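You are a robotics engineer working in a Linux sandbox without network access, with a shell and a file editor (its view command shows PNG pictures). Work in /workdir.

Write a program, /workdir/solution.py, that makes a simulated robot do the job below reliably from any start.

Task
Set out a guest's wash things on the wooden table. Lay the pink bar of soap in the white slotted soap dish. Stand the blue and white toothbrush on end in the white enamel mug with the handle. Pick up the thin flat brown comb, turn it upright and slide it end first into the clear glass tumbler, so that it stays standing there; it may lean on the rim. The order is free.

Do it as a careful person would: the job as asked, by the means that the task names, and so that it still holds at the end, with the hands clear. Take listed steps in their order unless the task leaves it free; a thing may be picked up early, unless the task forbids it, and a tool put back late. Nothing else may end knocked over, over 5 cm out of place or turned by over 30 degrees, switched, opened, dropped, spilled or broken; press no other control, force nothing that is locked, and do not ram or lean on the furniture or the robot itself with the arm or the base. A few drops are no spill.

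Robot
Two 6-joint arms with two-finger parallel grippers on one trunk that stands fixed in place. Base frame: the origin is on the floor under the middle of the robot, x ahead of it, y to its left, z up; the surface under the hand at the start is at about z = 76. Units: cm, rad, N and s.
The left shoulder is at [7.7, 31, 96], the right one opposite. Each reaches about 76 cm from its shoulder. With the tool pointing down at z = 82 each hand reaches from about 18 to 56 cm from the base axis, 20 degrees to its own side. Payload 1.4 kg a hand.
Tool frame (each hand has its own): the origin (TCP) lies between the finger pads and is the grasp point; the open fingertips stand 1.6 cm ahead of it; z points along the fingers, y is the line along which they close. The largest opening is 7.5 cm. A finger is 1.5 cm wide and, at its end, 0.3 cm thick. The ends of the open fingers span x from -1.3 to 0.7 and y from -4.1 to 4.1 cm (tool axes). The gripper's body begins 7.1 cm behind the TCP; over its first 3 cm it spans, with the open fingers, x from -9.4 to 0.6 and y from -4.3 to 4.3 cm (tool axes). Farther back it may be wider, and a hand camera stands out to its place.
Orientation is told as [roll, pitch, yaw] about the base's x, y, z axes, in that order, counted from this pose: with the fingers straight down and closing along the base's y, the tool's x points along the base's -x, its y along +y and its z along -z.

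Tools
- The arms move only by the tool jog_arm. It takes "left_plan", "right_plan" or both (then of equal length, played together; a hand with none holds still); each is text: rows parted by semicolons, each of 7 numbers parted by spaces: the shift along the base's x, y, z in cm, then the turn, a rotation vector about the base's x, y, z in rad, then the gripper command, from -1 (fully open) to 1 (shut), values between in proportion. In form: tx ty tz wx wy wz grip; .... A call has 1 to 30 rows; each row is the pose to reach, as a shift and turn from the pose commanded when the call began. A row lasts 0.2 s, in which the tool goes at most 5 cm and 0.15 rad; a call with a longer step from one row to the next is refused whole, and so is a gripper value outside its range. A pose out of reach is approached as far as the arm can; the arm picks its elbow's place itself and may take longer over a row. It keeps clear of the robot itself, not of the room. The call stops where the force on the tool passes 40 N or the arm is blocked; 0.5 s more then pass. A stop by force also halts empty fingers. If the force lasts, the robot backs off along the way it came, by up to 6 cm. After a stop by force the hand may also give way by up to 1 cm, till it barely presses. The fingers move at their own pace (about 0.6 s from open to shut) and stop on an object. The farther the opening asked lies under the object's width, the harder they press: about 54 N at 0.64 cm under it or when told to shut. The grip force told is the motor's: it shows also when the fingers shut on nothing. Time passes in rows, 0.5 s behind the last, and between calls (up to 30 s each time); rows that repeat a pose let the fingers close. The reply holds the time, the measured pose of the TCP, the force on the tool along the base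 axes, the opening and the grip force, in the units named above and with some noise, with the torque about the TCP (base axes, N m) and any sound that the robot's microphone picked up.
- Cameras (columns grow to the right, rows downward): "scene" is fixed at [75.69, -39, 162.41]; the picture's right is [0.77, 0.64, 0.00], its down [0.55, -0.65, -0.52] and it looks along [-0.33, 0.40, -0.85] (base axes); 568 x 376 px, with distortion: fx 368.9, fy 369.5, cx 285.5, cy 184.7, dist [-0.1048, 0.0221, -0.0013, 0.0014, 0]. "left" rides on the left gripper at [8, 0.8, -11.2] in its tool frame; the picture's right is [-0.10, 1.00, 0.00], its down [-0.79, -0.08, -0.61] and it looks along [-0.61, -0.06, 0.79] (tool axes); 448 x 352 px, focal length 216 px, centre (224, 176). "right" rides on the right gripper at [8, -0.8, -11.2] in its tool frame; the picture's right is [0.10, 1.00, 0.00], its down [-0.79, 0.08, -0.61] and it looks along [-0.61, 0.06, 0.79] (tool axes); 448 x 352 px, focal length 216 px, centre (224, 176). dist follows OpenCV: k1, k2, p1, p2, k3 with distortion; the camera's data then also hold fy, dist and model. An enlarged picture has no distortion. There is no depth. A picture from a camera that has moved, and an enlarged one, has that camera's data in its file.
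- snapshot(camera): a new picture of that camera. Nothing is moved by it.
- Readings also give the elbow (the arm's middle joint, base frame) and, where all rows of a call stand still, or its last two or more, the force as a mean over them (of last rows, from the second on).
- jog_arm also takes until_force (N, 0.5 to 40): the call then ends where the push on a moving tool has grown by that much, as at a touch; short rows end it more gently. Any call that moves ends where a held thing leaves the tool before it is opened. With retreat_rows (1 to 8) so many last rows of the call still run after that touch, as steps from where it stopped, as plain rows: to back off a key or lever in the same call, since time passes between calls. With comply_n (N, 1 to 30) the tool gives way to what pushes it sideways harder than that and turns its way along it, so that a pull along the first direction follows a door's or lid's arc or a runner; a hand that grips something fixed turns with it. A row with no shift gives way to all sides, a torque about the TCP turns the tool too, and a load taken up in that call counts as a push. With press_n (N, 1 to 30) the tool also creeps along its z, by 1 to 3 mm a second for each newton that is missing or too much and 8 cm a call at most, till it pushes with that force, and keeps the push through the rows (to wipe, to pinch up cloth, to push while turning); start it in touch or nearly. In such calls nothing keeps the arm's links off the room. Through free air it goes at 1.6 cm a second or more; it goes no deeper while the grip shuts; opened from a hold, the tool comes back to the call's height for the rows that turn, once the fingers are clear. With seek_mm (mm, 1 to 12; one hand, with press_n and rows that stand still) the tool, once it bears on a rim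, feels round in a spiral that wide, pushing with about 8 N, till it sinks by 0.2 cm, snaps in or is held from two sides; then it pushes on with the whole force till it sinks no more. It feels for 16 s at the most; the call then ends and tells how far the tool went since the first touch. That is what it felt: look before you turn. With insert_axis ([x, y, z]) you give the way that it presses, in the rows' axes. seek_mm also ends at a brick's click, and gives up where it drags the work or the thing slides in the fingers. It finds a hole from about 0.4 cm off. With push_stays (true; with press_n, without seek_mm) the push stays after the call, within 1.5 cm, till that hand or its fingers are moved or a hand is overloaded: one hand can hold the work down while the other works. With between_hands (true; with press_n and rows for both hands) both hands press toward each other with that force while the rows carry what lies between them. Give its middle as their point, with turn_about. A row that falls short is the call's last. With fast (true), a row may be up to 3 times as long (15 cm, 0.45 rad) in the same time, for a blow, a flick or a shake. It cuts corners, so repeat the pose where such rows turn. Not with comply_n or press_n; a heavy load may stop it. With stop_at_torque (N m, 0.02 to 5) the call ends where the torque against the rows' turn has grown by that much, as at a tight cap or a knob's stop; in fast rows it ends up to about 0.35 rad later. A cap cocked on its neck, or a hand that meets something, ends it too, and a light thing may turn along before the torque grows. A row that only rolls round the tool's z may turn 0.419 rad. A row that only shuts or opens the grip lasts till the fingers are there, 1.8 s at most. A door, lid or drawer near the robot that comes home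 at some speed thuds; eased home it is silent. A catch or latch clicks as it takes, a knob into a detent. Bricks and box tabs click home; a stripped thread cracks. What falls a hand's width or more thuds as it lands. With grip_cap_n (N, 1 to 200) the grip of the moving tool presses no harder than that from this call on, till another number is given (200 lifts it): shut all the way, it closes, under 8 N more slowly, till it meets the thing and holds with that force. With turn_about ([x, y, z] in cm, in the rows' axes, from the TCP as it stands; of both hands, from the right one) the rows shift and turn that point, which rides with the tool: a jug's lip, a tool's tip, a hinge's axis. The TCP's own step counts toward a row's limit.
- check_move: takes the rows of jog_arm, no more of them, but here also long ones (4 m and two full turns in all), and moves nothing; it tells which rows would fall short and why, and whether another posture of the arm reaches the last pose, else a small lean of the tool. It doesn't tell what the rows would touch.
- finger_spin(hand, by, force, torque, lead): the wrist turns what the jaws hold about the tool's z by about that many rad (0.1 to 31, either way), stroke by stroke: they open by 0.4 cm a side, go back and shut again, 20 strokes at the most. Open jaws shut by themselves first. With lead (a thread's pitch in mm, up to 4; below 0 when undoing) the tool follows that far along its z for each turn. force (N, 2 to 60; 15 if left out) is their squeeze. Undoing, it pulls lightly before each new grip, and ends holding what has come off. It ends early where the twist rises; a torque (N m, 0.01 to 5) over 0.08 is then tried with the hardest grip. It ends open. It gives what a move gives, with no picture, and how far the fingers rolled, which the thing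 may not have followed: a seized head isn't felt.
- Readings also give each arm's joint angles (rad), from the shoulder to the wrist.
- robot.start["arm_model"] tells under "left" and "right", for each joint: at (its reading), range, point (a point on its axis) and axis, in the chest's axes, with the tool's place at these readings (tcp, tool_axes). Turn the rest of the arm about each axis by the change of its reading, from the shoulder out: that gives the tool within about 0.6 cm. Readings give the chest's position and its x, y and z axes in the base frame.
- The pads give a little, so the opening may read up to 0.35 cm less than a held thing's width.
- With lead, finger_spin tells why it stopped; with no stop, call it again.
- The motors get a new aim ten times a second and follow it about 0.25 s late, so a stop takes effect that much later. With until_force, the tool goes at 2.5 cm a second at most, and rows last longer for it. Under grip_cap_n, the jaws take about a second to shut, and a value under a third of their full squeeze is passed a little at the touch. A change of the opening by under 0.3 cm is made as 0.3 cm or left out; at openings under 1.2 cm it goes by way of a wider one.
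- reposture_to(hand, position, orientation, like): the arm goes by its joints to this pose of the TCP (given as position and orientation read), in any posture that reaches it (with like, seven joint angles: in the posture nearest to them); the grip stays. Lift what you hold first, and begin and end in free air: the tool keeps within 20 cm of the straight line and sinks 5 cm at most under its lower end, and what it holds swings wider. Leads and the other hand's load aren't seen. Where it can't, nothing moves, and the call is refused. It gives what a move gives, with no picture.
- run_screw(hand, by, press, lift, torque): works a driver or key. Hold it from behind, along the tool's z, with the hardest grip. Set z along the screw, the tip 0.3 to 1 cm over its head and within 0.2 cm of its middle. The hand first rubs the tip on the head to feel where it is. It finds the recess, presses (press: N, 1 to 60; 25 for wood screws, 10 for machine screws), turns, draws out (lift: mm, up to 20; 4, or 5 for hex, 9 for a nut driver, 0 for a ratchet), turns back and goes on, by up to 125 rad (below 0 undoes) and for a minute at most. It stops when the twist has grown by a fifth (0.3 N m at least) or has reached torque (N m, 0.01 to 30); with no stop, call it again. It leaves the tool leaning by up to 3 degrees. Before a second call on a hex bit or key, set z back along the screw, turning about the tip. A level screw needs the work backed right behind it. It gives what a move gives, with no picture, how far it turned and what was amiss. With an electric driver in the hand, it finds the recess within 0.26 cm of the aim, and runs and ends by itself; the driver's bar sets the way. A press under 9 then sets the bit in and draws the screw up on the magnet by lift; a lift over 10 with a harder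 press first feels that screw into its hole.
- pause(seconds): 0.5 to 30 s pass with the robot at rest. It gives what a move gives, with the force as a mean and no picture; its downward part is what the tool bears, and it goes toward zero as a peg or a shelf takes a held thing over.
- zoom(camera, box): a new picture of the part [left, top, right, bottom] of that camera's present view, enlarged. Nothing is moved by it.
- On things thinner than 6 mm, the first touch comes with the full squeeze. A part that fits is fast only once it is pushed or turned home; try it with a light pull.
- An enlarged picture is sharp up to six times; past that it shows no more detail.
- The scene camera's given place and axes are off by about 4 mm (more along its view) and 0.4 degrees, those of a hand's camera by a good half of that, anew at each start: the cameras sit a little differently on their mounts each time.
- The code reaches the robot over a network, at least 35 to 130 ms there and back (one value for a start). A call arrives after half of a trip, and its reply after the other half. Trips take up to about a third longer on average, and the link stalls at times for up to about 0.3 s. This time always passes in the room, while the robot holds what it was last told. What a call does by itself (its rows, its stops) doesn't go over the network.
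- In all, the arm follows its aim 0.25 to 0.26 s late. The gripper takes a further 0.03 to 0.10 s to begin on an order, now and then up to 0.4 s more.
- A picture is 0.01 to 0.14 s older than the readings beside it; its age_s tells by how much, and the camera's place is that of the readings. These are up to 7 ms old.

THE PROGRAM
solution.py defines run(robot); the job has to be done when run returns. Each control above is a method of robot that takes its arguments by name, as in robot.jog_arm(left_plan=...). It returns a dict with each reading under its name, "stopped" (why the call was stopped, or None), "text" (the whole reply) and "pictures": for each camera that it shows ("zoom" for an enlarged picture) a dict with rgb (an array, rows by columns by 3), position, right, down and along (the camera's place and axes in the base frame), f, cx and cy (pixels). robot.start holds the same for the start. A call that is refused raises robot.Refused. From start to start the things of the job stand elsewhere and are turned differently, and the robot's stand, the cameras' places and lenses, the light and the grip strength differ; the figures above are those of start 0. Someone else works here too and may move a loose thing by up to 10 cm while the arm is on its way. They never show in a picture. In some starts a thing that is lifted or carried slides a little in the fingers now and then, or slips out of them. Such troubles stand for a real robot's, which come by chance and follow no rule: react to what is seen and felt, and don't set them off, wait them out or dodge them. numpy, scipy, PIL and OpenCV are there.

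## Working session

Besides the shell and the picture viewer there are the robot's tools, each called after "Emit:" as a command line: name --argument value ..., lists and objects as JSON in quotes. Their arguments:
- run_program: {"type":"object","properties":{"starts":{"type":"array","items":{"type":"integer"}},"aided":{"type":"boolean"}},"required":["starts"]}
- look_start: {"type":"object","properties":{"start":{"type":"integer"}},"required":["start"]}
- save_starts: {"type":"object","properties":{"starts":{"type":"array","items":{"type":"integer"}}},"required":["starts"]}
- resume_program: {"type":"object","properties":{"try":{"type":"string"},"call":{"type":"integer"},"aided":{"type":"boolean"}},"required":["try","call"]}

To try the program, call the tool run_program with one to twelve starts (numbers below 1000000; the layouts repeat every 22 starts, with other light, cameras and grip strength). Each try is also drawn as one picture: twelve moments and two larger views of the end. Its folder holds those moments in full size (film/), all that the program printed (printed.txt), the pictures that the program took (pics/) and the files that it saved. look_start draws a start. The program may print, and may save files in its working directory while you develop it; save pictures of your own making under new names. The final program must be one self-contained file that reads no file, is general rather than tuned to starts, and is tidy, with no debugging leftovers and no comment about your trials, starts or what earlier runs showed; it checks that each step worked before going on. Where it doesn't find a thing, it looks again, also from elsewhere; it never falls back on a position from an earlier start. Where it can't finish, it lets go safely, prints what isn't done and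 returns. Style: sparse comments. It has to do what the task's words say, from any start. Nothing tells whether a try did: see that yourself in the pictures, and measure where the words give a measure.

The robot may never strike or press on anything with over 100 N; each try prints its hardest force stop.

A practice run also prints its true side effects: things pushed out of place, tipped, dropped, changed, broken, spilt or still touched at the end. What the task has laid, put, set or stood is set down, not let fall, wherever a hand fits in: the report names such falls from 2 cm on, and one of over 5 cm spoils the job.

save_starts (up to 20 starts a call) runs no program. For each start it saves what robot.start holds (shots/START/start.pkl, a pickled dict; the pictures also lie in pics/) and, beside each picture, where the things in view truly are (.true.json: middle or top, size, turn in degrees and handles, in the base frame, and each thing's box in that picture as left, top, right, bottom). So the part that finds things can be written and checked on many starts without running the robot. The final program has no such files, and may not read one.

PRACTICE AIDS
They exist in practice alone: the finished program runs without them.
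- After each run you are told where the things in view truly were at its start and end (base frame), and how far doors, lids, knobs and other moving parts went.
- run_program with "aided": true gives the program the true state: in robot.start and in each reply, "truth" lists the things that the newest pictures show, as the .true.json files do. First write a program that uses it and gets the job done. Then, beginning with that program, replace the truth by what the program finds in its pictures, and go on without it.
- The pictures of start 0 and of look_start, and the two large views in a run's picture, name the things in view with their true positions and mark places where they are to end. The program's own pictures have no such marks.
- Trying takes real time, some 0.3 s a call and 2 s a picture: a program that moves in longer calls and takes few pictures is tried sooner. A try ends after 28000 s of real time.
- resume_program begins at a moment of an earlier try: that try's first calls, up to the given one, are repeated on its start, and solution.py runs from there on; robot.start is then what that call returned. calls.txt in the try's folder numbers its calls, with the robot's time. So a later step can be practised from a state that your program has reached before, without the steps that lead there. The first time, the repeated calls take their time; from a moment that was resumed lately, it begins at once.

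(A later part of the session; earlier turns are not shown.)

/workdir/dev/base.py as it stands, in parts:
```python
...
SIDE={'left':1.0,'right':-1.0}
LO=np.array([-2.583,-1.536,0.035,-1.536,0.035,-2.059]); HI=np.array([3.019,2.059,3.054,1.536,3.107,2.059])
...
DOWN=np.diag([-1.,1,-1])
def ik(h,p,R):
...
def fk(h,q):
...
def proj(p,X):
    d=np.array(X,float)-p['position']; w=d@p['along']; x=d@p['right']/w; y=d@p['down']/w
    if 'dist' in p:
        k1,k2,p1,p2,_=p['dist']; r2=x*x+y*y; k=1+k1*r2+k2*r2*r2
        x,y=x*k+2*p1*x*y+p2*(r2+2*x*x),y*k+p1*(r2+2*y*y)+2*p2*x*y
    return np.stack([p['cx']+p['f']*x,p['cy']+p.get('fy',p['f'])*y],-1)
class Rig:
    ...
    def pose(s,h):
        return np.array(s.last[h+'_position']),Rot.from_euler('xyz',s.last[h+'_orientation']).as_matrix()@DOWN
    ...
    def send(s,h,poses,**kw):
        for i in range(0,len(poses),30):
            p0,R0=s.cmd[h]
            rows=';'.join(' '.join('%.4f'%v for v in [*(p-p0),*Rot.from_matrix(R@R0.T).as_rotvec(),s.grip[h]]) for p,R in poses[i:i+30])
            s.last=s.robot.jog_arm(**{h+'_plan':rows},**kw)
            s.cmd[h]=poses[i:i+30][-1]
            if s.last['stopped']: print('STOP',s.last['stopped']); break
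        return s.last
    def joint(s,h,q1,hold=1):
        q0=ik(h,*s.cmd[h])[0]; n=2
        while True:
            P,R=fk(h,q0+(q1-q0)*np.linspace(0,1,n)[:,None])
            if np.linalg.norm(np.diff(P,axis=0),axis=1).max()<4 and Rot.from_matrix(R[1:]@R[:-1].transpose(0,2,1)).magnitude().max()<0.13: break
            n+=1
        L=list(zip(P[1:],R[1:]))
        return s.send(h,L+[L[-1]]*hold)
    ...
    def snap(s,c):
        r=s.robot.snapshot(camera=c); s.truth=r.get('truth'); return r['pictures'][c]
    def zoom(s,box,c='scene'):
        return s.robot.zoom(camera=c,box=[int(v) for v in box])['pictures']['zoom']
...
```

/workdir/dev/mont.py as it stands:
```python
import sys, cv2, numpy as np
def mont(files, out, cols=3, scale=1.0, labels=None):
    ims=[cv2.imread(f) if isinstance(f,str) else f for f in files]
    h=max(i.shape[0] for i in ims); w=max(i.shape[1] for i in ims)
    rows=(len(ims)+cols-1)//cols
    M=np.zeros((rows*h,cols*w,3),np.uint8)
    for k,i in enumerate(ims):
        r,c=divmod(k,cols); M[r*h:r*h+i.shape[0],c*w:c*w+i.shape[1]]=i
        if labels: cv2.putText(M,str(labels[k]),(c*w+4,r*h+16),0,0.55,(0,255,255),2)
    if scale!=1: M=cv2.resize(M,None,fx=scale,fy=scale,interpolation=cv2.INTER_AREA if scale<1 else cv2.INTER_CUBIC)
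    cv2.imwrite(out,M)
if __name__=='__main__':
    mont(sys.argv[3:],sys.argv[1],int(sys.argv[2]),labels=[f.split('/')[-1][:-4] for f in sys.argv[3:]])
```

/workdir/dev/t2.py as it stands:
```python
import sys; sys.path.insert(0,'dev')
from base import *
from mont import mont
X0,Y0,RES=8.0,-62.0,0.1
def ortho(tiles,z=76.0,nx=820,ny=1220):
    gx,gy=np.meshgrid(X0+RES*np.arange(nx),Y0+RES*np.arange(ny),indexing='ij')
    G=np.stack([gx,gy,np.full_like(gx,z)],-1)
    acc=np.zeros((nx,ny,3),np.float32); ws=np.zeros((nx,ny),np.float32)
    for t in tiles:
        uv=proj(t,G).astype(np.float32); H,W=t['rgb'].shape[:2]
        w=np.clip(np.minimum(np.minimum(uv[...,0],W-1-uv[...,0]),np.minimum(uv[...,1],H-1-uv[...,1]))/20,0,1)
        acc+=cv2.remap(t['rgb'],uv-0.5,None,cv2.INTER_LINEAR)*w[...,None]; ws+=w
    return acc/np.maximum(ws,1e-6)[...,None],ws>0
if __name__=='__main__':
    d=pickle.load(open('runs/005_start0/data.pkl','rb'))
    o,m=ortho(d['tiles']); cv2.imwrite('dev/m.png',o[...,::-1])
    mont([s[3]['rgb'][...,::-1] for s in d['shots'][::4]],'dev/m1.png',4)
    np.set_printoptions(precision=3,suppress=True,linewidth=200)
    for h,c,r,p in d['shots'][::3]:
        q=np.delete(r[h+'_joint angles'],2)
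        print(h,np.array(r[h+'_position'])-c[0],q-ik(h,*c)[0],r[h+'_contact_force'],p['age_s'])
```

View /workdir/dev/m.png

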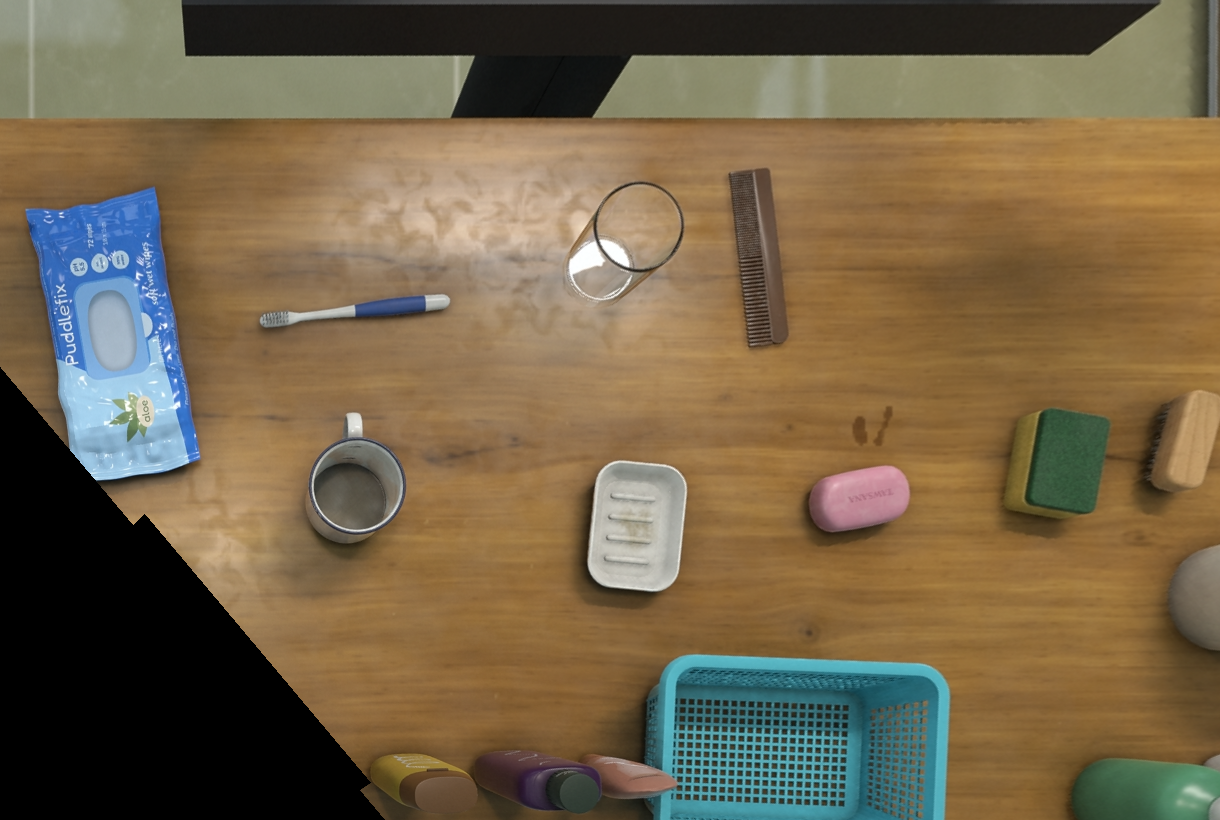

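View /workdir/dev/m1.png

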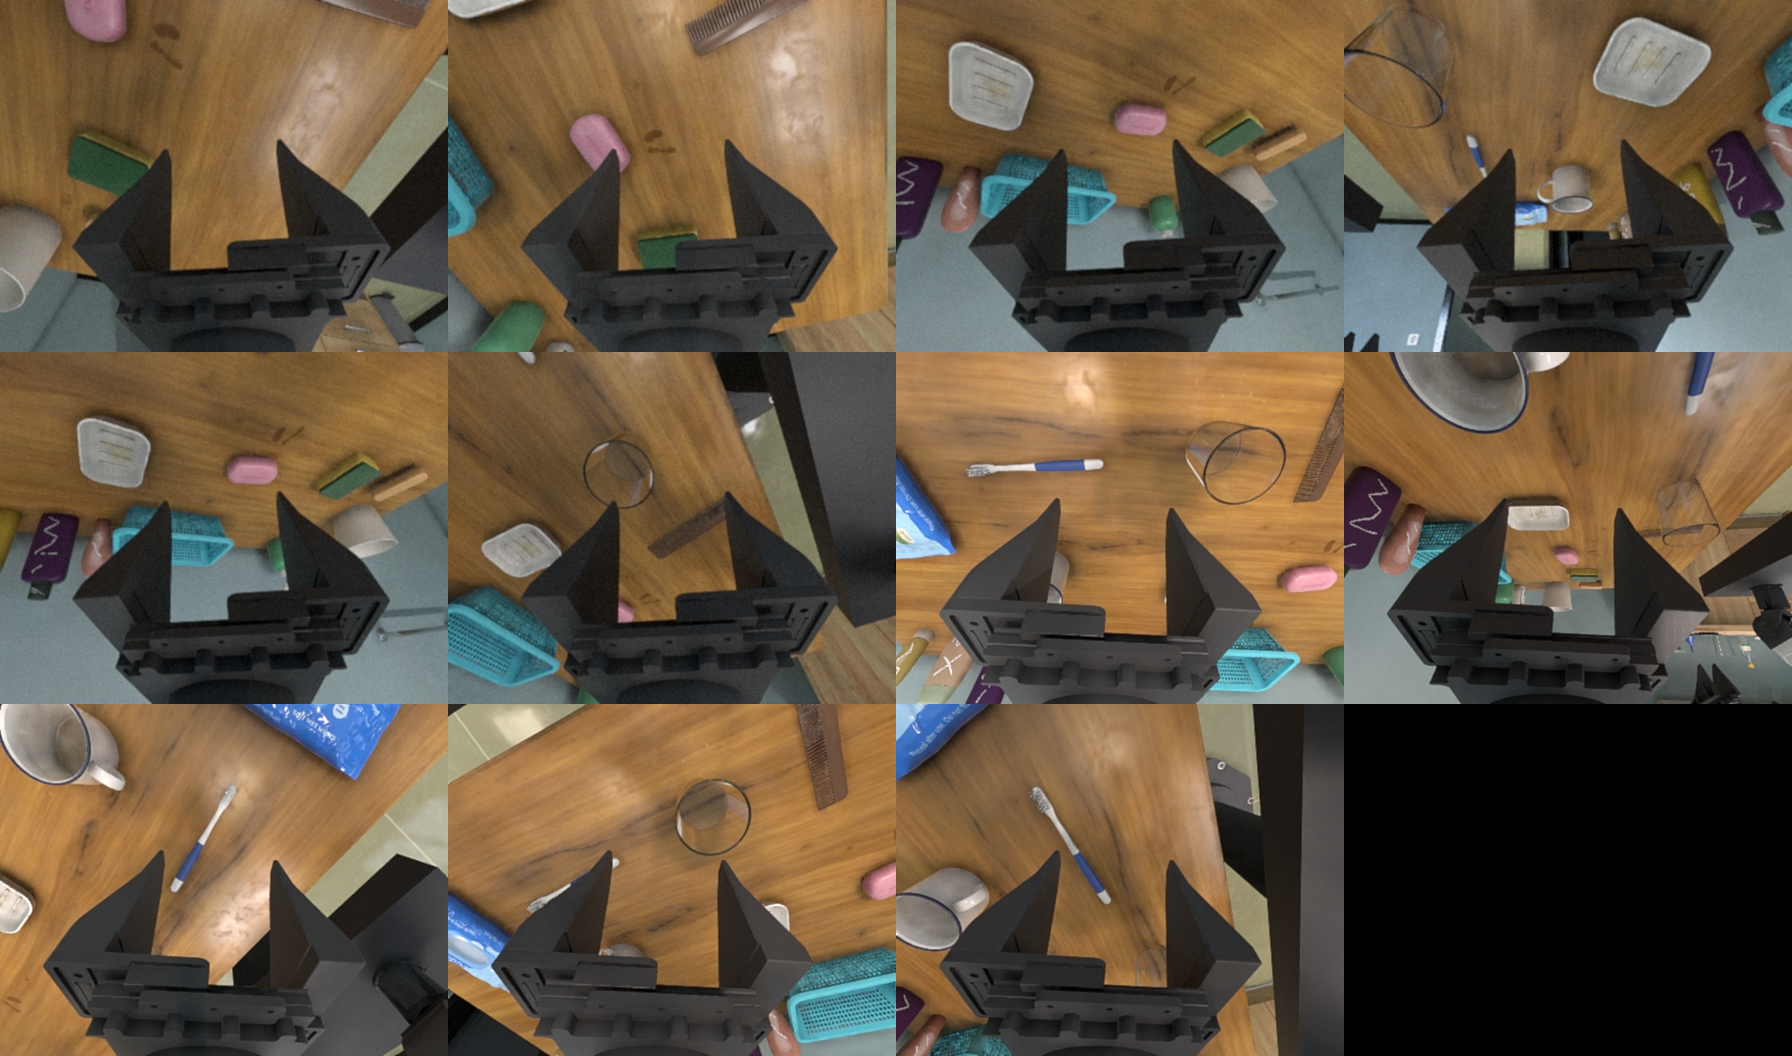

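```bash
cd /workdir; cat > dev/reg.py <<'E'
import sys; sys.path.insert(0,'/workdir/dev')
from base import *
from t2 import ortho,X0,Y0,RES
TZ=76.0
def blur(a,s): return cv2.GaussianBlur(a,(0,0),s)
def axes(p): return np.stack([p['right'],p['down'],p['along']],1)
def wood(rgb):
    f=blur(rgb.astype(np.float32),1.2)+2
    r,g,b=f[...,0],f[...,1],f[...,2]
    hue=(g-b)/np.maximum(r-b,1); sat=(r-b)/r
    return (sat>0.25)&(hue>0.28)&(hue<0.78)&(r>25)
MODE=[0]
def grain(rgb):
    f=rgb.astype(np.float32)
    k=[0,0.5,0.8,1.0][MODE[0]]
    return np.log(np.maximum(0.6*f[...,0]+0.4*f[...,1]-k*f[...,2],0)+8)
def band(a,m,s1,s2):
    m=m.astype(np.float32)
    d=blur(a*m,s1)/(blur(m,s1)+1e-4)-blur(a*m,s2)/(blur(m,s2)+1e-4)
    d*=m
    v=blur(d*d,2*s2)/(blur(m,2*s2)+1e-4)
    return d/np.sqrt(v+0.5*v[m>0].mean()+1e-9) if m.any() else d
class Map:
    def __init__(s,rgb,ok):
        m=wood(rgb)&ok
        m=cv2.erode(cv2.morphologyEx(m.astype(np.uint8),cv2.MORPH_OPEN,np.ones((9,9))),np.ones((5,5)))
        s.mask=m.astype(np.float32); g=grain(rgb)
        s.lv=[np.dstack([blur(g*s.mask,k),blur(s.mask,k)]) for k in (0.7,1.5,3.0)]
    def render(s,C,A,rays,lv):
        d=rays@A.T.astype(np.float32)
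        Z=(TZ-C[2])/np.minimum(d[...,2],-0.05)
        u=((C[1]+Z*d[...,1]-Y0)/RES).astype(np.float32); v=((C[0]+Z*d[...,0]-X0)/RES).astype(np.float32)
        o=cv2.remap(s.lv[lv],u,v,cv2.INTER_LINEAR)
        return o[...,0]/np.maximum(o[...,1],1e-3),(o[...,1]>0.7)&(d[...,2]<-0.3),Z
def rays_of(pic,k,pad=0):
    H,W=pic['rgb'].shape[:2]
    u,v=np.meshgrid((np.arange(-pad,W//k+pad)+0.5)*k,(np.arange(-pad,H//k+pad)+0.5)*k)
    return np.dstack([(u-pic['cx'])/pic['f'],(v-pic['cy'])/pic['f'],np.ones_like(u)]).astype(np.float32)
def shrink(g,m,k):
    m=m.astype(np.float32); sz=(g.shape[1]//k,g.shape[0]//k)
    w=cv2.resize(m,sz,interpolation=cv2.INTER_AREA)
    return cv2.resize(g*m,sz,interpolation=cv2.INTER_AREA)/np.maximum(w,1e-3),w>0.7
def refine(M,pic,g,m,C,A,C0,A0,pivot,sched):
    for k,lv,s1,s2,its in sched:
        a,ma=shrink(g,m,k); rays=rays_of(pic,k); f=pic['f']/k
        for it in range(its):
            b,mb,Z=M.render(C,A,rays,lv); mm=ma&mb
            if mm.sum()<300: return C,A,0,None,None
            fa,fb=band(a,mm,s1,s2),band(b,mm,s1,s2)
            gy,gx=np.gradient(fb); use=cv2.erode(mm.astype(np.uint8),np.ones((3,3)),borderValue=0)>0
            if use.sum()<200: return C,A,0,None,None
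            x,y=rays[...,0][use],rays[...,1][use]; gx,gy,Zs=gx[use]*f,gy[use]*f,Z[use]
            n=np.stack([gx,gy,-(gx*x+gy*y)],1)
            J=np.concatenate([n/Zs[:,None],np.cross(rays[use],n)],1).astype(float)
            va,vb=fa[use],fb[use]; ncc=float(va@vb/np.sqrt((va@va)*(vb@vb)))
            r=va-vb*max(ncc,0.5); J*=max(ncc,0.5); w=1/(1+(r/1.0)**2)
            sc=1/(np.mean(w*r*r)*12*s1*s1)
            Hd=(J.T*w)@J*sc; gd=(J.T*w)@r*sc
            e=np.r_[A.T@(C+A@pivot-C0-A0@pivot),Rot.from_matrix(A0.T@A).as_rotvec()]
            P=np.eye(6); P[:3,3:]=np.cross(np.eye(3),pivot).T
            W=np.diag([1/1.2**2]*3+[1/0.07**2]*3)
            Hs=Hd+P.T@W@P
            dx=np.linalg.solve(Hs,gd-P.T@W@e)*1.3
            C=C+A@dx[:3]; A=A@Rot.from_rotvec(dx[3:]).as_matrix()
            if np.abs(dx[:3]).max()<0.004*k and np.abs(dx[3:]).max()<0.0002*k: break
    return C,A,ncc,P@np.linalg.inv(Hs)@P.T,(fa,fb,use)
def register(M,pic,C0,A0,pivot,span=7):
    g=grain(pic['rgb']); m=cv2.erode(cv2.morphologyEx(wood(pic['rgb']).astype(np.uint8),cv2.MORPH_OPEN,np.ones((5,5))),np.ones((3,3)))>0
    k=4; a,ma=shrink(g,m,k); pad=22; f=pic['f']/k
    b,mb,_=M.render(C0,A0,rays_of(pic,k,pad),2)
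    fa=band(a,ma,0.9,3.5); fb=np.dstack([band(b,mb,0.9,3.5),mb.astype(np.float32)])
    sel=ma.copy(); sel[::2,1::2]=0; sel[1::2,::2]=0
    rs=rays_of(pic,k)[sel]; va=fa[sel]
    st=np.radians(np.arange(-span*1.6,span*1.6+.01,1.0)); sr=np.radians(np.arange(-span,span+.01,1.75))
    W=np.array(np.meshgrid(st,st,sr,indexing='ij')).reshape(3,-1).T
    Rs=Rot.from_rotvec(W).as_matrix().astype(np.float32); score=[]
    for i in range(0,len(W),500):
        d=Rs[i:i+500]@rs.T
        o=cv2.remap(fb,d[:,0]/d[:,2]*np.float32(f)+np.float32(pic['cx']/k+pad-.5),d[:,1]/d[:,2]*np.float32(f)+np.float32(pic['cy']/k+pad-.5),cv2.INTER_LINEAR)
        score.append(o[...,0]@va/np.sqrt((o[...,0]**2).sum(1)*(o[...,1]@(va*va))+1e-6)*np.sqrt(o[...,1].mean(1)))
    score=np.concatenate(score); res=[]
    for _ in range(4):
        i=np.argmax(score); res.append(refine(M,pic,g,m,C0,A0@Rs[i].astype(float),C0,A0,pivot,[(4,2,0.9,3.5,12)]))
        score[np.linalg.norm(W-W[i],axis=1)<0.05]=-1
    C,A=max(res,key=lambda r:r[2])[:2]
    return refine(M,pic,g,m,C,A,C0,A0,pivot,[(2,1,1.0,4,12),(1,0,1.2,5,6)])
if __name__=='__main__':
    np.set_printoptions(precision=2,suppress=True,linewidth=200)
    run=sys.argv[1]; d=pickle.load(open(run+'/data.pkl','rb')); MODE[0]=int(sys.argv[2])
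    M=Map(*ortho(d['tiles'])); out=[]; vis=[]
    for h,c,r,p in d['shots']:
        t0=time.time()
        tcp=np.array(r[h+'_position']); R=Rot.from_euler('xyz',r[h+'_orientation']).as_matrix()@DOWN
        C0,A0=p['position'],Rot.from_matrix(axes(p)).as_matrix(); piv=A0.T@(tcp-C0)
        C,A,ncc,cov,v=register(M,p,C0,A0,piv)
        if cov is None: print('fail'); continue
        dR=A@A0.T
        print(h,'%.2f'%ncc,v[2].sum(),'dp',C+A@piv-tcp,'dr',np.degrees(Rot.from_matrix(dR).as_rotvec()),'sd',np.sqrt(np.diag(cov))*[1,1,1,57,57,57],'%.1fs'%(time.time()-t0))
        out.append((h,np.delete(r[h+'_joint angles'],2),ik(h,*c)[0],tcp,R,C+A@piv,dR@R,ncc,cov,A))
        vis.append(np.clip(128+45*np.dstack([v[0],v[1],v[1]]),0,255).astype(np.uint8))
    pickle.dump(out,open(run+'/reg.pkl','wb'))
    from mont import mont
    mont(vis[::4],'/workdir/dev/m1.png',4)
E
python3 dev/reg.py runs/005_start0 1
```

```text
left 0.76 74773 dp [-0.57 -0.23 -0.  ] dr [ 0.52  2.06 -1.79] sd [0.01 0.01 0.01 0.04 0.02 0.02] 0.3s
left 0.75 50537 dp [-0.09  0.5  -0.02] dr [ 1.61  0.92 -1.04] sd [0.01 0.01 0.01 0.04 0.02 0.02] 0.3s
left 0.82 58228 dp [-0.28  0.08  0.05] dr [ 1.34  1.31 -1.42] sd [0.01 0.01 0.01 0.03 0.02 0.02] 0.3s
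left 0.75 53514 dp [-0.06  0.46  0.08] dr [ 1.95  0.81 -1.23] sd [0.01 0.01 0.01 0.03 0.02 0.02] 0.3s
left 0.85 80073 dp [-0.33 -0.07  0.18] dr [ 0.84  1.7  -1.83] sd [0.01 0.01 0.01 0.02 0.01 0.01] 0.3s
left 0.86 53929 dp [-0.53  0.01  0.18] dr [ 0.72  2.06 -1.34] sd [0.02 0.02 0.02 0.05 0.04 0.03] 0.3s
left 0.66 46674 dp [ 0.01  0.65 -0.14] dr [ 2.49  0.78 -0.94] sd [0.02 0.02 0.02 0.04 0.03 0.03] 0.4s
left 0.80 56657 dp [-0.02  0.65 -0.04] dr [ 3.09  0.92 -1.05] sd [0.02 0.02 0.01 0.04 0.02 0.02] 0.4s
left 0.86 57344 dp [-0.49  0.37  0.09] dr [ 1.94  2.08 -1.57] sd [0.02 0.02 0.01 0.04 0.02 0.02] 0.4s
left 0.64 69221 dp [-0.14  0.75  0.2 ] dr [ 2.18  1.44 -1.37] sd [0.02 0.02 0.01 0.05 0.03 0.02] 0.4s
left 0.86 55866 dp [-0.36  0.38  0.33] dr [ 1.35  1.83 -1.7 ] sd [0.01 0.01 0.01 0.03 0.02 0.02] 0.3s
left 0.80 55102 dp [0.13 0.64 0.26] dr [ 2.39  0.37 -1.27] sd [0.02 0.01 0.02 0.05 0.04 0.03] 0.3s
left 0.66 46490 dp [-0.27  0.4  -0.23] dr [ 2.86  1.02 -1.32] sd [0.01 0.02 0.01 0.04 0.03 0.02] 0.4s
left 0.86 72320 dp [-0.42 -0.06  0.32] dr [ 0.56  2.37 -1.61] sd [0.01 0.01 0.01 0.03 0.02 0.01] 0.3s
left 0.67 40662 dp [-0.    0.72 -0.2 ] dr [ 2.2   0.64 -0.7 ] sd [0.02 0.02 0.02 0.05 0.04 0.04] 0.4s
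left 0.84 58483 dp [-0.47 -0.25  0.27] dr [ 0.33  2.3  -1.68] sd [0.01 0.01 0.01 0.04 0.03 0.02] 0.3s
left 0.82 58747 dp [-0.39  0.62  0.04] dr [ 2.31  1.9  -1.16] sd [0.02 0.02 0.01 0.04 0.03 0.01] 0.4s
left 0.82 60386 dp [-0.52  0.07  0.28] dr [ 0.34  2.15 -1.76] sd [0.01 0.02 0.02 0.04 0.03 0.02] 0.4s
left 0.70 83340 dp [0.12 0.74 0.25] dr [ 1.74  1.06 -1.54] sd [0.01 0.01 0.01 0.03 0.02 0.01] 0.5s
left 0.70 65112 dp [-0.21  0.66  0.18] dr [ 1.96  1.43 -1.36] sd [0.02 0.01 0.01 0.03 0.03 0.03] 0.3s
left 0.66 51016 dp [-0.08  0.79 -0.21] dr [ 2.62  0.66 -1.39] sd [0.03 0.03 0.03 0.06 0.06 0.03] 0.4s
left 0.86 67059 dp [ 0.16 -0.03  0.41] dr [ 1.56  1.15 -1.63] sd [0.01 0.01 0.02 0.03 0.04 0.02] 0.3s
right 0.81 54648 dp [-0.89  0.12 -0.16] dr [ 0.32  1.93 -2.32] sd [0.02 0.02 0.01 0.04 0.02 0.02] 0.4s
right 0.69 55526 dp [-0.48 -1.13 -0.35] dr [-2.31  0.86 -2.63] sd [0.02 0.01 0.02 0.05 0.04 0.03] 0.4s
right 0.70 76606 dp [-0.54  0.24 -0.01] dr [-0.21  1.34 -2.48] sd [0.02 0.01 0.01 0.03 0.03 0.01] 0.5s
right 0.82 67099 dp [-0.69 -0.45 -0.04] dr [ 0.25 -0.21 -2.34] sd [0.01 0.01 0.01 0.02 0.02 0.01] 0.3s
right 0.81 64979 dp [0.11 0.08 0.01] dr [ 0.4   1.59 -2.46] sd [0.01 0.02 0.01 0.03 0.02 0.02] 0.4s
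right 0.71 62455 dp [0.15 0.18 0.1 ] dr [ 0.38  1.75 -2.39] sd [0.02 0.02 0.01 0.04 0.03 0.02] 0.5s
right 0.82 51888 dp [-0.88 -0.35 -0.18] dr [ 0.16  2.12 -2.27] sd [0.01 0.01 0.01 0.02 0.02 0.02] 0.3s
right 0.83 56702 dp [ 0.05 -0.01 -0.09] dr [ 0.64  1.28 -2.73] sd [0.01 0.01 0.01 0.04 0.03 0.02] 0.3s
right 0.87 68766 dp [-0.27  0.42 -0.05] dr [ 0.61  1.28 -2.47] sd [0.01 0.01 0.01 0.03 0.02 0.01] 0.3s
right 0.79 67939 dp [-0.8  -0.63 -0.46] dr [-0.61  2.04 -2.3 ] sd [0.01 0.01 0.01 0.03 0.02 0.02] 0.3s
right 0.87 62916 dp [-0.59 -0.69 -0.26] dr [ 0.65  0.3  -2.32] sd [0.01 0.01 0.01 0.03 0.02 0.01] 0.3s
right 0.76 74608 dp [0.32 0.1  0.2 ] dr [-0.05  2.14 -2.35] sd [0.01 0.01 0.01 0.02 0.02 0.01] 0.4s
right 0.78 72207 dp [-0.58 -1.02 -0.21] dr [-0.21  0.78 -2.83] sd [0.01 0.01 0.01 0.02 0.02 0.01] 0.3s
right 0.82 68781 dp [0.15 0.43 0.09] dr [ 0.57  1.33 -2.52] sd [0.01 0.01 0.01 0.03 0.02 0.01] 0.3s
right 0.70 76950 dp [-0.17  0.12  0.01] dr [-0.47  1.41 -2.6 ] sd [0.01 0.02 0.01 0.04 0.03 0.01] 0.4s
right 0.75 48870 dp [-0.66 -0.61 -0.04] dr [ 0.36 -0.18 -2.33] sd [0.02 0.02 0.02 0.04 0.04 0.02] 0.3s
right 0.70 53541 dp [-0.9  -0.83 -0.19] dr [-0.96  1.47 -2.66] sd [0.02 0.02 0.02 0.03 0.03 0.03] 0.3s
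right 0.84 53076 dp [0.34 0.09 0.02] dr [ 1.24  1.24 -2.43] sd [0.01 0.01 0.01 0.04 0.02 0.02] 0.3s
right 0.76 57711 dp [-0.84 -0.34 -0.1 ] dr [-0.05  0.36 -2.86] sd [0.01 0.01 0.01 0.02 0.02 0.02] 0.4s
right 0.75 56369 dp [-0.9   0.07 -0.21] dr [ 0.58  1.84 -2.26] sd [0.01 0.02 0.01 0.04 0.02 0.02] 0.4s
right 0.80 51486 dp [-0.83  0.11 -0.29] dr [ 1.17  1.62 -2.44] sd [0.02 0.01 0.01 0.03 0.03 0.02] 0.3s
right 0.77 58350 dp [-0.07 -0.06 -0.23] dr [ 0.33  1.09 -2.67] sd [0.01 0.01 0.01 0.04 0.02 0.02] 0.4s
```

View /workdir/dev/m1.png

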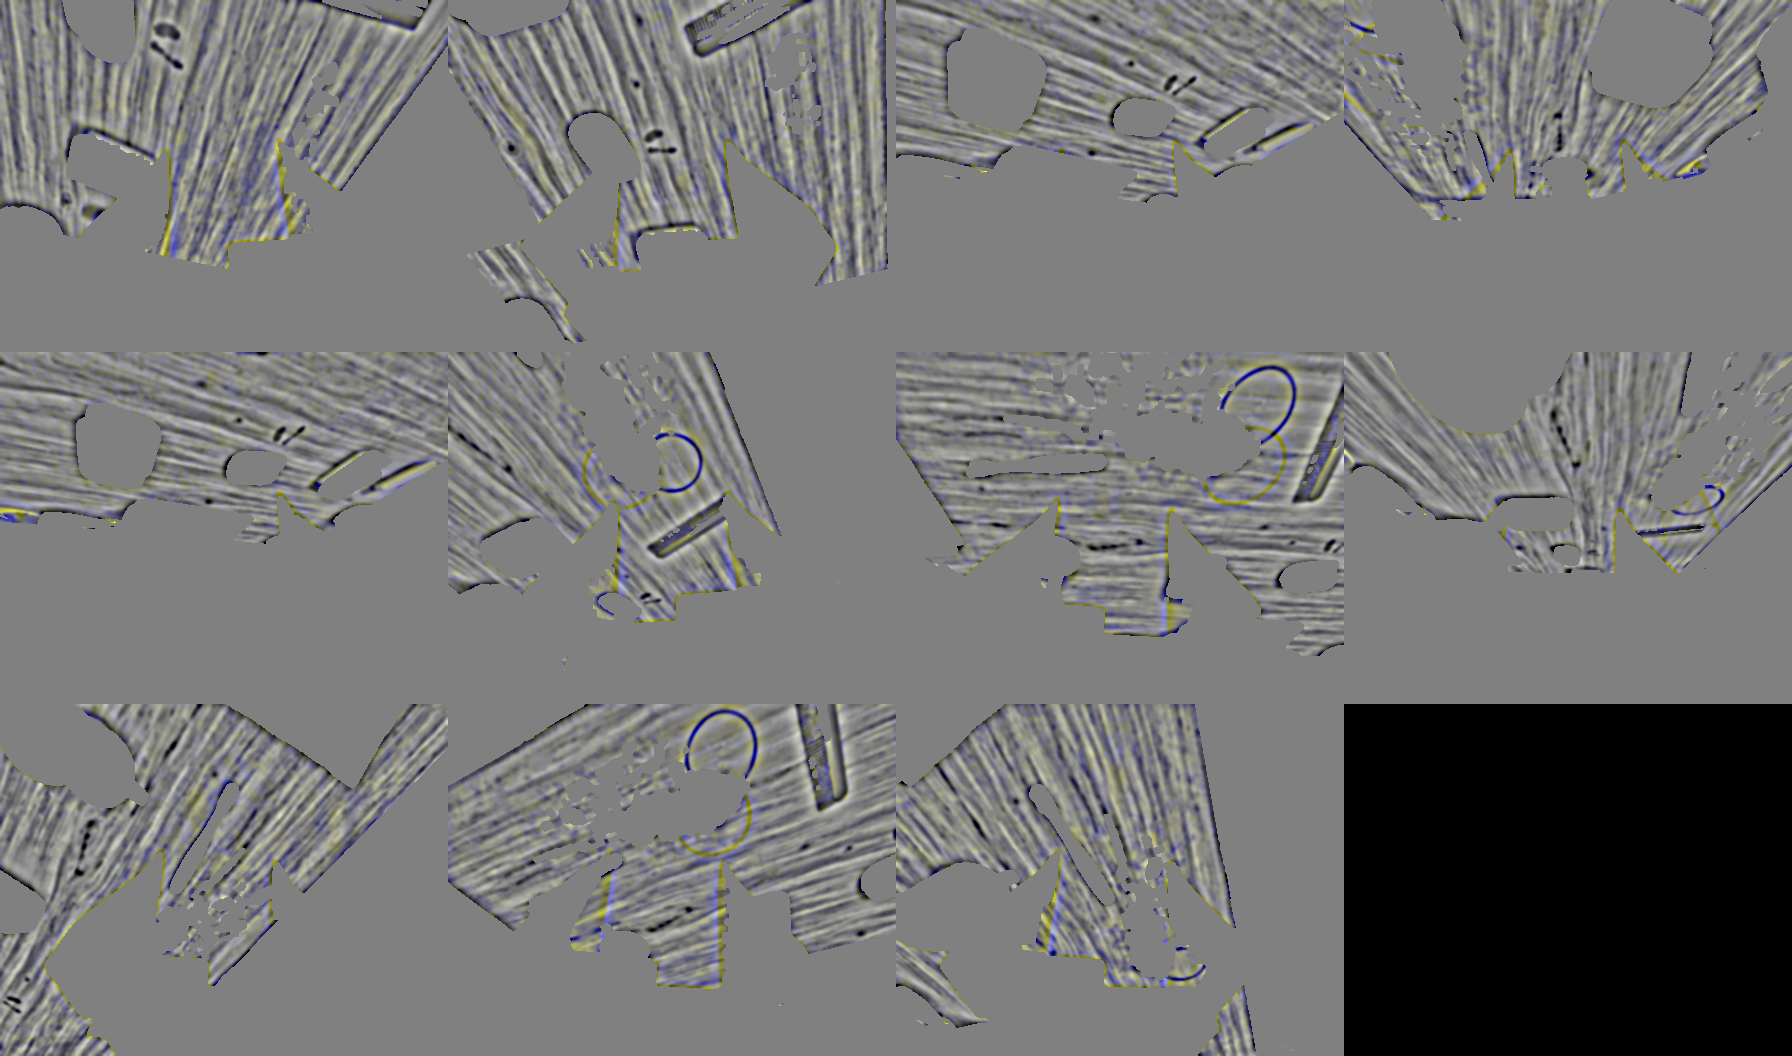

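```bash
cd /workdir; for r in 14 20 0; do for m in 0 3 2 1; do echo -n "$r $m "; python3 dev/reg.py runs/005_start$r $m | awk '{s+=$2; if(m==""||$2<m)m=$2} END{print s/NR,m,NR}'; done; done
cat > dev/fit.py <<'E'
import sys; sys.path.insert(0,'/workdir/dev')
from base import *
from scipy.optimize import least_squares
np.set_printoptions(precision=2,suppress=True,linewidth=200)
for run in sys.argv[1:]:
  D=pickle.load(open(run+'/reg.pkl','rb'))
  for h in SIDE:
    d=[x for x in D if x[0]==h]
    P=np.array([x[5] for x in d]); R=np.array([x[6] for x in d]); Q=np.array([ik(h,x[3],x[4])[0] for x in d]); QC=np.array([x[2] for x in d])
    def res(v,full=False):
        p,r=fk(h,Q+v[:6])
        G=Rot.from_rotvec(v[6:9]).as_matrix(); T=Rot.from_rotvec(v[12:15]).as_matrix()
        p=(p+r@v[15:18]-[40,0,76])@G.T+[40,0,76]+v[9:12]; r=G@r@T
        e=np.c_[P-p,np.degrees(Rot.from_matrix(R@r.transpose(0,2,1)).as_rotvec())]
        if full: return e
        return np.r_[(e/[.2,.2,.2,.3,.3,.3]).ravel(),v[:6]/0.05,v[6:9]/0.007,v[9:12]/0.7,v[12:15]/0.005,v[15:18]/0.2]
    v=least_squares(res,np.zeros(18)).x
    print(run,h,'off',np.degrees(v[:6]),'G',np.degrees(v[6:9]),v[9:12],'T',np.degrees(v[12:15]),v[15:18]); e=res(v,True); print(' rms',e.std(0),'max',abs(e).max(0))
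    if run.endswith('t0'):
        G=Rot.from_rotvec(v[6:9]).as_matrix(); T=Rot.from_rotvec(v[12:15]).as_matrix()
        r=G.T@R@T.T; p=(P-v[9:12]-[40,0,76])@G+[40,0,76]-r@v[15:18]
        o=np.argsort(Q[:,4])
        print(np.c_[np.degrees(ik(h,p,r)[0]-Q),np.degrees(QC-Q),np.degrees(Q).round()][o])
E
python3 dev/fit.py runs/005_start0 runs/005_start14 runs/005_start20
```

```text
14 0 0.798182 0.61 44
14 3 0.779091 0.58 44
14 2 0.821818 0.67 44
14 1 0.829545 0.67 44
20 0 0.775455 0.59 44
20 3 0.716364 0.52 44
20 2 0.774773 0.57 44
20 1 0.798636 0.59 44
0 0 0.723864 0.59 44
0 3 0.718864 0.58 44
0 2 0.774318 0.63 44
0 1 0.776136 0.64 44
runs/005_start0 left off [ 0.26  0.14  0.06  2.06  0.82 -1.15] G [ 0.15 -0.36 -0.12] [ 0.67 -0.01 -0.1 ] T [-0.16  0.24 -0.  ] [-0.02  0.08 -0.34]
 rms [0.09 0.11 0.07 0.28 0.18 0.19] max [0.25 0.21 0.17 0.6  0.41 0.32]
[[ -0.     0.04   0.3    1.98   0.74  -1.32   0.2    0.34   0.22  -0.24  -0.55  -0.38  12.    38.    64.    69.    59.   -73.  ]
 [  0.02   0.04   0.21   2.     0.82  -1.13   0.1   -0.55   0.25  -0.21  -0.47  -0.55  26.     8.    99.    50.    64.   -46.  ]
 [  0.2    0.08   0.11   2.02   0.9   -1.16  -0.03   1.1   -2.06   0.95  -0.07  -0.42  20.    25.    77.    70.    68.   -70.  ]
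 [  0.35  -0.15   0.54   1.79   0.67  -1.25  -0.1   -0.08  -0.14  -0.54   0.34   0.62   1.    25.    80.    64.    68.   -59.  ]
 [  0.53   0.22  -0.16   2.05   1.11  -1.08  -0.19   0.61  -0.25   0.02   0.37   0.48  -4.    42.    62.    80.    73.    73.  ]
 [  0.12   0.32  -0.03   2.1    0.94  -1.14   0.29   0.57  -0.2    0.27  -0.28  -0.31  29.    44.    46.    72.    73.   -43.  ]
 [  0.59   0.63  -0.53   2.67   1.06  -1.11  -0.21   0.42  -0.48   0.27  -0.43   0.56  31.    52.    38.    71.    75.   -37.  ]
 [ -0.02   0.2   -0.21   1.98   0.99  -1.31  -0.32   0.25   0.75  -0.42  -0.52  -0.83  29.    26.    87.    74.    80.    55.  ]
 [  0.41   0.02   0.29   2.1    1.05  -1.28  -0.14  -0.32   0.21  -0.35  -0.46   0.27 -11.    17.    99.    62.    81.   106.  ]
 [  0.31   0.4   -0.21   2.29   1.33  -0.99  -0.12  -0.38  -0.37   0.15  -0.48   0.05  44.    21.    83.    74.    83.   110.  ]
 [  0.26  -0.14   0.36   1.81   0.94  -0.9    0.07  -0.5    0.3   -0.36  -0.34  -0.64  40.    10.   104.    65.    88.   -54.  ]
 [  0.09   0.25  -0.29   2.4    0.99  -1.15  -0.14  -0.54   0.34  -0.31  -0.52  -0.16  32.    16.    94.    70.    90.    75.  ]
 [  0.42  -0.06   0.05   2.24   0.95  -0.8    0.95  -0.16   0.49  -0.57   0.29   1.16  -3.    -7.   113.    75.    90.    95.  ]
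 [  0.37   0.2   -0.12   2.27   0.69  -1.15  -0.08  -0.77   0.73  -0.23   0.3    0.35  -6.    19.    87.    71.    92.    44.  ]
 [  0.34   0.88  -1.06   2.79   1.01  -0.94   0.19  -0.74   0.15  -0.13   0.28   0.44  42.    40.    56.    68.    93.    10.  ]
 [  0.03  -0.13   0.13   2.08   0.64  -1.66  -0.23  -1.11   1.33  -0.26  -0.36   0.33  -8.    -3.   113.    68.    94.    63.  ]
 [  0.5    0.07  -0.04   2.24   0.66  -1.12  -0.36   0.25   0.24   0.12   0.26   0.02  -6.     9.   103.    66.    99.    84.  ]
 [  0.07   0.05   0.07   2.04   0.67  -1.2    0.23   0.21  -0.59   0.04   0.44   0.68  38.    26.    84.    73.   102.   100.  ]
 [  0.24  -0.05   0.44   1.87   0.37  -1.45  -0.33  -0.73  -0.26   0.24   0.08   0.32  28.    39.    55.    76.   110.    59.  ]
 [  0.06  -0.23   0.22   1.79   0.44  -1.68  -0.53   0.53  -1.76   0.72   0.3   -0.01  27.    16.    86.    81.   111.    99.  ]
 [  0.51  -0.18   0.17   1.71   0.44  -0.96  -0.43  -0.38   0.26  -0.37   0.4   -0.54  26.    -1.   118.    70.   111.   -72.  ]
 [  0.05   0.01   0.27   2.04   0.52  -1.32   0.25   0.75  -1.06   0.47   0.34  -0.12  31.    29.    70.    66.   112.    56.  ]]
runs/005_start0 right off [-0.14  0.16  0.31  1.26 -0.72  2.62] G [-0.03 -0.74  0.14] [ 0.57 -0.25 -0.03] T [ 0.12  0.33 -0.02] [ 0.26  0.3  -0.12]
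 rms [0.06 0.09 0.05 0.28 0.15 0.14] max [0.14 0.18 0.07 0.81 0.4  0.24]
[[  -0.06    0.11    0.51    1.2    -0.56    2.61   -0.26    1.1    -0.71   -0.03   -0.43   -0.49    6.     43.     55.     74.     67.    -72.  ]
 [  -0.12    0.43   -0.29    1.49   -0.61    2.6    -0.06    0.56   -0.47    0.34   -0.6     0.38   15.     36.     69.     79.     67.     79.  ]
 [   0.07    0.16    0.46    1.25   -0.48    2.65   -0.31    0.43   -0.04   -0.07   -0.35   -0.23   -1.     34.     62.     74.     76.    -55.  ]
 [   0.19    0.97   -0.84    2.07   -0.1     3.02    0.05   -0.6     0.06   -0.28   -0.1    -0.34   53.     38.     67.     72.     79.    -67.  ]
 [  -0.2     0.32   -0.02    1.41   -0.8     2.36   -0.13   -0.86    0.75    0.01   -0.36   -0.36   12.     18.     89.     76.     79.     72.  ]
 [   0.05   -0.03    0.51    0.91   -0.63    2.73   -0.28   -0.61    0.12    0.29   -0.45    0.1    -2.     20.     92.     75.     81.     56.  ]
 [   0.12    0.45   -0.07    1.6    -0.44    2.75   -0.18    0.47   -0.51    0.43   -0.27   -0.23    7.     45.     41.     81.     81.    -36.  ]
 [  -0.16   -0.04    0.45    1.4    -0.41    2.75   -0.09    0.37   -0.35   -0.27   -0.14   -0.18   34.     18.     89.     64.     82.    -43.  ]
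 [  -0.13    0.13    0.27    1.11   -0.67    2.63   -0.13    1.     -0.86    0.74    0.35   -0.13   31.     29.     75.     79.     84.     56.  ]
 [  -0.39   -0.15    0.59    1.33   -0.71    2.56    0.24   -0.35    0.31   -0.5     0.37    0.23    3.      5.    111.     45.     85.    -12.  ]
 [  -0.08    0.28    0.06    1.45   -0.76    2.54   -0.22    0.67   -0.5     0.44   -0.03    0.29   -4.     23.     88.     68.     86.     99.  ]
 [  -0.27    0.31    0.02    1.49   -0.77    2.33   -0.17   -0.75    0.5    -0.31   -0.43    0.06   15.     23.     83.     75.     86.     79.  ]
 [  -0.27    0.22    0.27    1.55   -0.56    2.57    0.16    1.01   -1.4     0.41   -0.32   -0.33   40.     30.     68.     58.     87.     -8.  ]
 [   0.02    0.11    0.4     1.07   -0.75    2.64   -0.02   -0.83    0.22    0.38    0.2     0.42   22.     26.     79.     77.     89.     22.  ]
 [  -0.47   -0.04    0.43    1.29   -0.89    2.41    0.25   -0.24    0.13   -0.2     0.24    0.41   16.      7.    108.     65.     92.     82.  ]
 [  -0.3     0.13    0.43    1.21   -0.82    2.7     0.07   -0.77    0.3    -0.28    0.15   -0.49   25.     22.     89.     70.     93.   -101.  ]
 [   0.09    0.03    0.38    1.3    -0.77    2.77   -0.53    0.71   -0.76    0.3    -0.03   -0.48   14.     20.     91.     65.     94.     52.  ]
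 [  -0.34   -0.21    0.7     0.8    -0.88    2.64   -0.01   -0.44    0.17    0.05    0.18   -0.72   14.     11.    106.     68.     97.    -51.  ]
 [  -0.35    0.15    0.29    1.33   -0.94    2.56   -0.14    0.62   -0.21    0.06    0.37   -0.17   35.     28.     71.     78.    105.     81.  ]
 [  -0.11    0.13    0.23    1.36   -0.98    2.6    -0.27   -0.4     0.39    0.07    0.3    -0.41   16.      2.    110.     62.    106.   -110.  ]
 [  -0.25    0.02    0.45    0.93   -1.08    2.37   -0.32    0.05    0.33   -0.19    0.19   -0.53   15.     35.     75.     79.    115.    -70.  ]
 [  -0.44   -0.      0.11    1.22   -1.17    2.17   -0.22   -0.69    0.78   -0.64    0.34   -0.34   20.      8.    109.     71.    116.    -74.  ]]
runs/005_start14 left off [ 0.29  0.79 -0.24  2.43  0.86 -1.46] G [ 0.06 -0.61 -0.1 ] [ 0.67 -0.12  0.26] T [-0.15 -0.17 -0.01] [ 0.24  0.16 -0.13]
 rms [0.07 0.08 0.06 0.24 0.18 0.19] max [0.13 0.18 0.13 0.65 0.54 0.33]
runs/005_start14 right off [ 0.35  0.39  1.05 -2.27  1.34 -1.82] G [-0.01 -0.96 -0.11] [-0.73 -0.02  0.73] T [ 0.31  0.1  -0.03] [-0.15  0.04  0.03]
 rms [0.06 0.07 0.05 0.21 0.15 0.14] max [0.16 0.14 0.12 0.43 0.32 0.25]
runs/005_start20 left off [-0.35  0.13  0.12  1.49 -0.55  0.84] G [ 0.36 -0.81 -0.2 ] [ 0.93  0.24 -0.34] T [0.09 0.21 0.01] [ 0.07 -0.09 -0.2 ]
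 rms [0.07 0.1  0.07 0.2  0.2  0.18] max [0.15 0.17 0.17 0.53 0.5  0.27]
runs/005_start20 right off [ 0.08  0.58  0.21 -2.08 -0.16 -0.16] G [-0.2  -1.12 -0.03] [-0.14  0.02  0.3 ] T [ 0.11 -0.08  0.01] [ 0.09 -0.07  0.07]
 rms [0.06 0.07 0.08 0.24 0.2  0.17] max [0.16 0.13 0.25 0.55 0.39 0.29]
```

```bash
cd /workdir; cat > dev/e2.py <<'E'
def run(robot):
    g=Rig(robot); out=[]
    g.joint('left',np.array([-0.9,-0.5,1.9,1.2,np.pi/2,0]))
    sc=robot.start['pictures']['scene']; C=sc['position']; h='right'
    for p in [np.array([42,-14,104.])]:
        v=C-p; v/=np.linalg.norm(v)
        for ax in [(1,1),(1,-1),(0,-1)]:
            best=None
            for a in np.radians(np.arange(0,360,5)):
                w=v*ax[1]; e1=np.cross(w,[0,0,1]); e1/=np.linalg.norm(e1); z=np.cos(a)*e1+np.sin(a)*np.cross(w,e1)
                R=np.stack([np.cross(w,z),w,z],1) if ax[0]==1 else np.stack([w,np.cross(z,w),z],1)
                q,sl=ik(h,p,R); m=min((q-LO).min(),(HI-q).min(),sl/5)
                if z[2]<0.1 and (best is None or m>best[0]): best=(m,q)
            print(ax,best)
            if best[0]<0.05: continue
            g.joint(h,best[1])
            for gr in (-1,0.9):
                g.grip[h]=gr; g.send(h,[g.cmd[h]]*5)
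                pp,R=g.pose(h)
                c=proj(sc,pp-R[:,2]*11); z1=g.zoom([c[0]-110,c[1]-110,c[0]+110,c[1]+110])
                c=proj(sc,pp-R[:,2]*3); z2=g.zoom([c[0]-40,c[1]-40,c[0]+40,c[1]+40])
                out.append((ax,g.last,z1,z2,g.snap(h)))
    pickle.dump(out,open('data.pkl','wb'))
E
cat dev/base.py dev/e2.py > solution.py
```

```text
(no output)
```

Emit:
run_program --starts '[20]' --aided true

```text
start 20: the program crashed; ended at 7 s after 4 calls; force stops 0; side effects: none; picture: runs/006_start20/film.png
truly, at the start (base frame, cm): bar of soap middle [53.4, 15.1, 77.5], turned -103.0 degrees; soap dish top [58.2, 1.0, 77.0], turned 12.0 degrees; toothbrush middle [25.3, -20.4, 76.8], turned 38.0 degrees; comb middle [40.6, -10.4, 76.2], turned 68.0 degrees; sponge middle [50.0, 42.0, 77.6]; nail brush middle [48.0, 54.0, 77.7], turned -15.0 degrees; tumbler middle [51.7, -12.2, 80.6], turned -99.0 degrees; enamel mug middle [53.3, -31.6, 80.0], turned -155.0 degrees; wipes pack flap middle [37.7, -50.3, 79.7], turned to -0.0 degrees (shut 0.0, open 176.0); wipes pack middle [37.7, -50.4, 77.8], turned -170.0 degrees; wet wipe middle [37.8, -50.8, 78.3], its own corners [[45.8, -44.2, 78.3], [28.0, -47.2, 78.3], [28.7, -50.9, 78.4], [46.4, -47.9, 78.4]], 66% lying open; soap dish middle [58.2, 1.0, 77.2], turned 12.0 degrees
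truly, at the end (base frame, cm): bar of soap middle [53.4, 15.1, 77.5], turned -103.0 degrees; soap dish top [58.2, 1.0, 77.0], turned 12.0 degrees; toothbrush middle [25.3, -20.4, 76.8], turned 38.0 degrees; mug top [54.7, -31.0, 76.4], turned -155.0 degrees; comb middle [40.6, -10.4, 76.2], turned 68.0 degrees; tumbler middle [51.7, -12.2, 80.6], turned -99.0 degrees; enamel mug middle [53.3, -31.6, 80.0], turned -155.0 degrees; soap dish middle [58.2, 1.0, 77.2], turned 12.0 degrees; bottle cap middle [80.1, -11.2, 92.4], turned -87.0 degrees; nail brush middle [48.0, 54.0, 77.7], turned -15.0 degrees; shampoo bottle lid middle [80.3, -21.6, 91.5], turned to -0.0 degrees (shut 0.0, open 150.0); sponge middle [50.0, 42.0, 77.6]; wide lotion bottle middle [80.1, -11.2, 84.2], turned -87.0 degrees; wipes pack flap middle [37.7, -50.3, 79.7], turned to -0.0 degrees (shut 0.0, open 176.0); bottle cap middle [80.4, -30.9, 92.0], turned -88.0 degrees; shampoo bottle middle [80.3, -21.6, 83.3], turned -88.0 degrees
truly, parts that move: wipes pack flap turns from 0 (shut) to 176 (open) degrees: -0 at the start, -0 to -0 on the way, -0 at the end; shampoo bottle lid turns from 0 (shut) to 150 (open) degrees: -0 at the start, -0 to -0 on the way, -0 at the end
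(1, 1) (np.float64(1.0512133133523838), array([ 0.35335324, -0.17881144,  2.00278669,  0.45718364,  1.63715649,
        0.98428547]))
Traceback (most recent call last):
  File "solution.py", line 99, in run
    c=proj(sc,pp-R[:,2]*11); z1=g.zoom([c[0]-110,c[1]-110,c[0]+110,c[1]+110])
                                ~~~~~~^^^^^^^^^^^^^^^^^^^^^^^^^^^^^^^^^^^^^^^
  File "solution.py", line 77, in zoom
    return s.robot.zoom(camera=c,box=[int(v) for v in box])['pictures']['zoom']
           ~~~~~~~~~~~~^^^^^^^^^^^^^^^^^^^^^^^^^^^^^^^^^^^^
Refused: -49 is not a number from 0 to 376
```

```bash
cd /workdir; sed -i 's/box=\[int(v) for v in box\]/box=[int(v) for v in np.clip(box,0,[568,376,568,376])]/' dev/base.py; sed -i 's/np.array(\[42,-14,104.\])/np.array([45,-6,97.])/' dev/e2.py; cat dev/base.py dev/e2.py > solution.py
```

```text
(no output)
```

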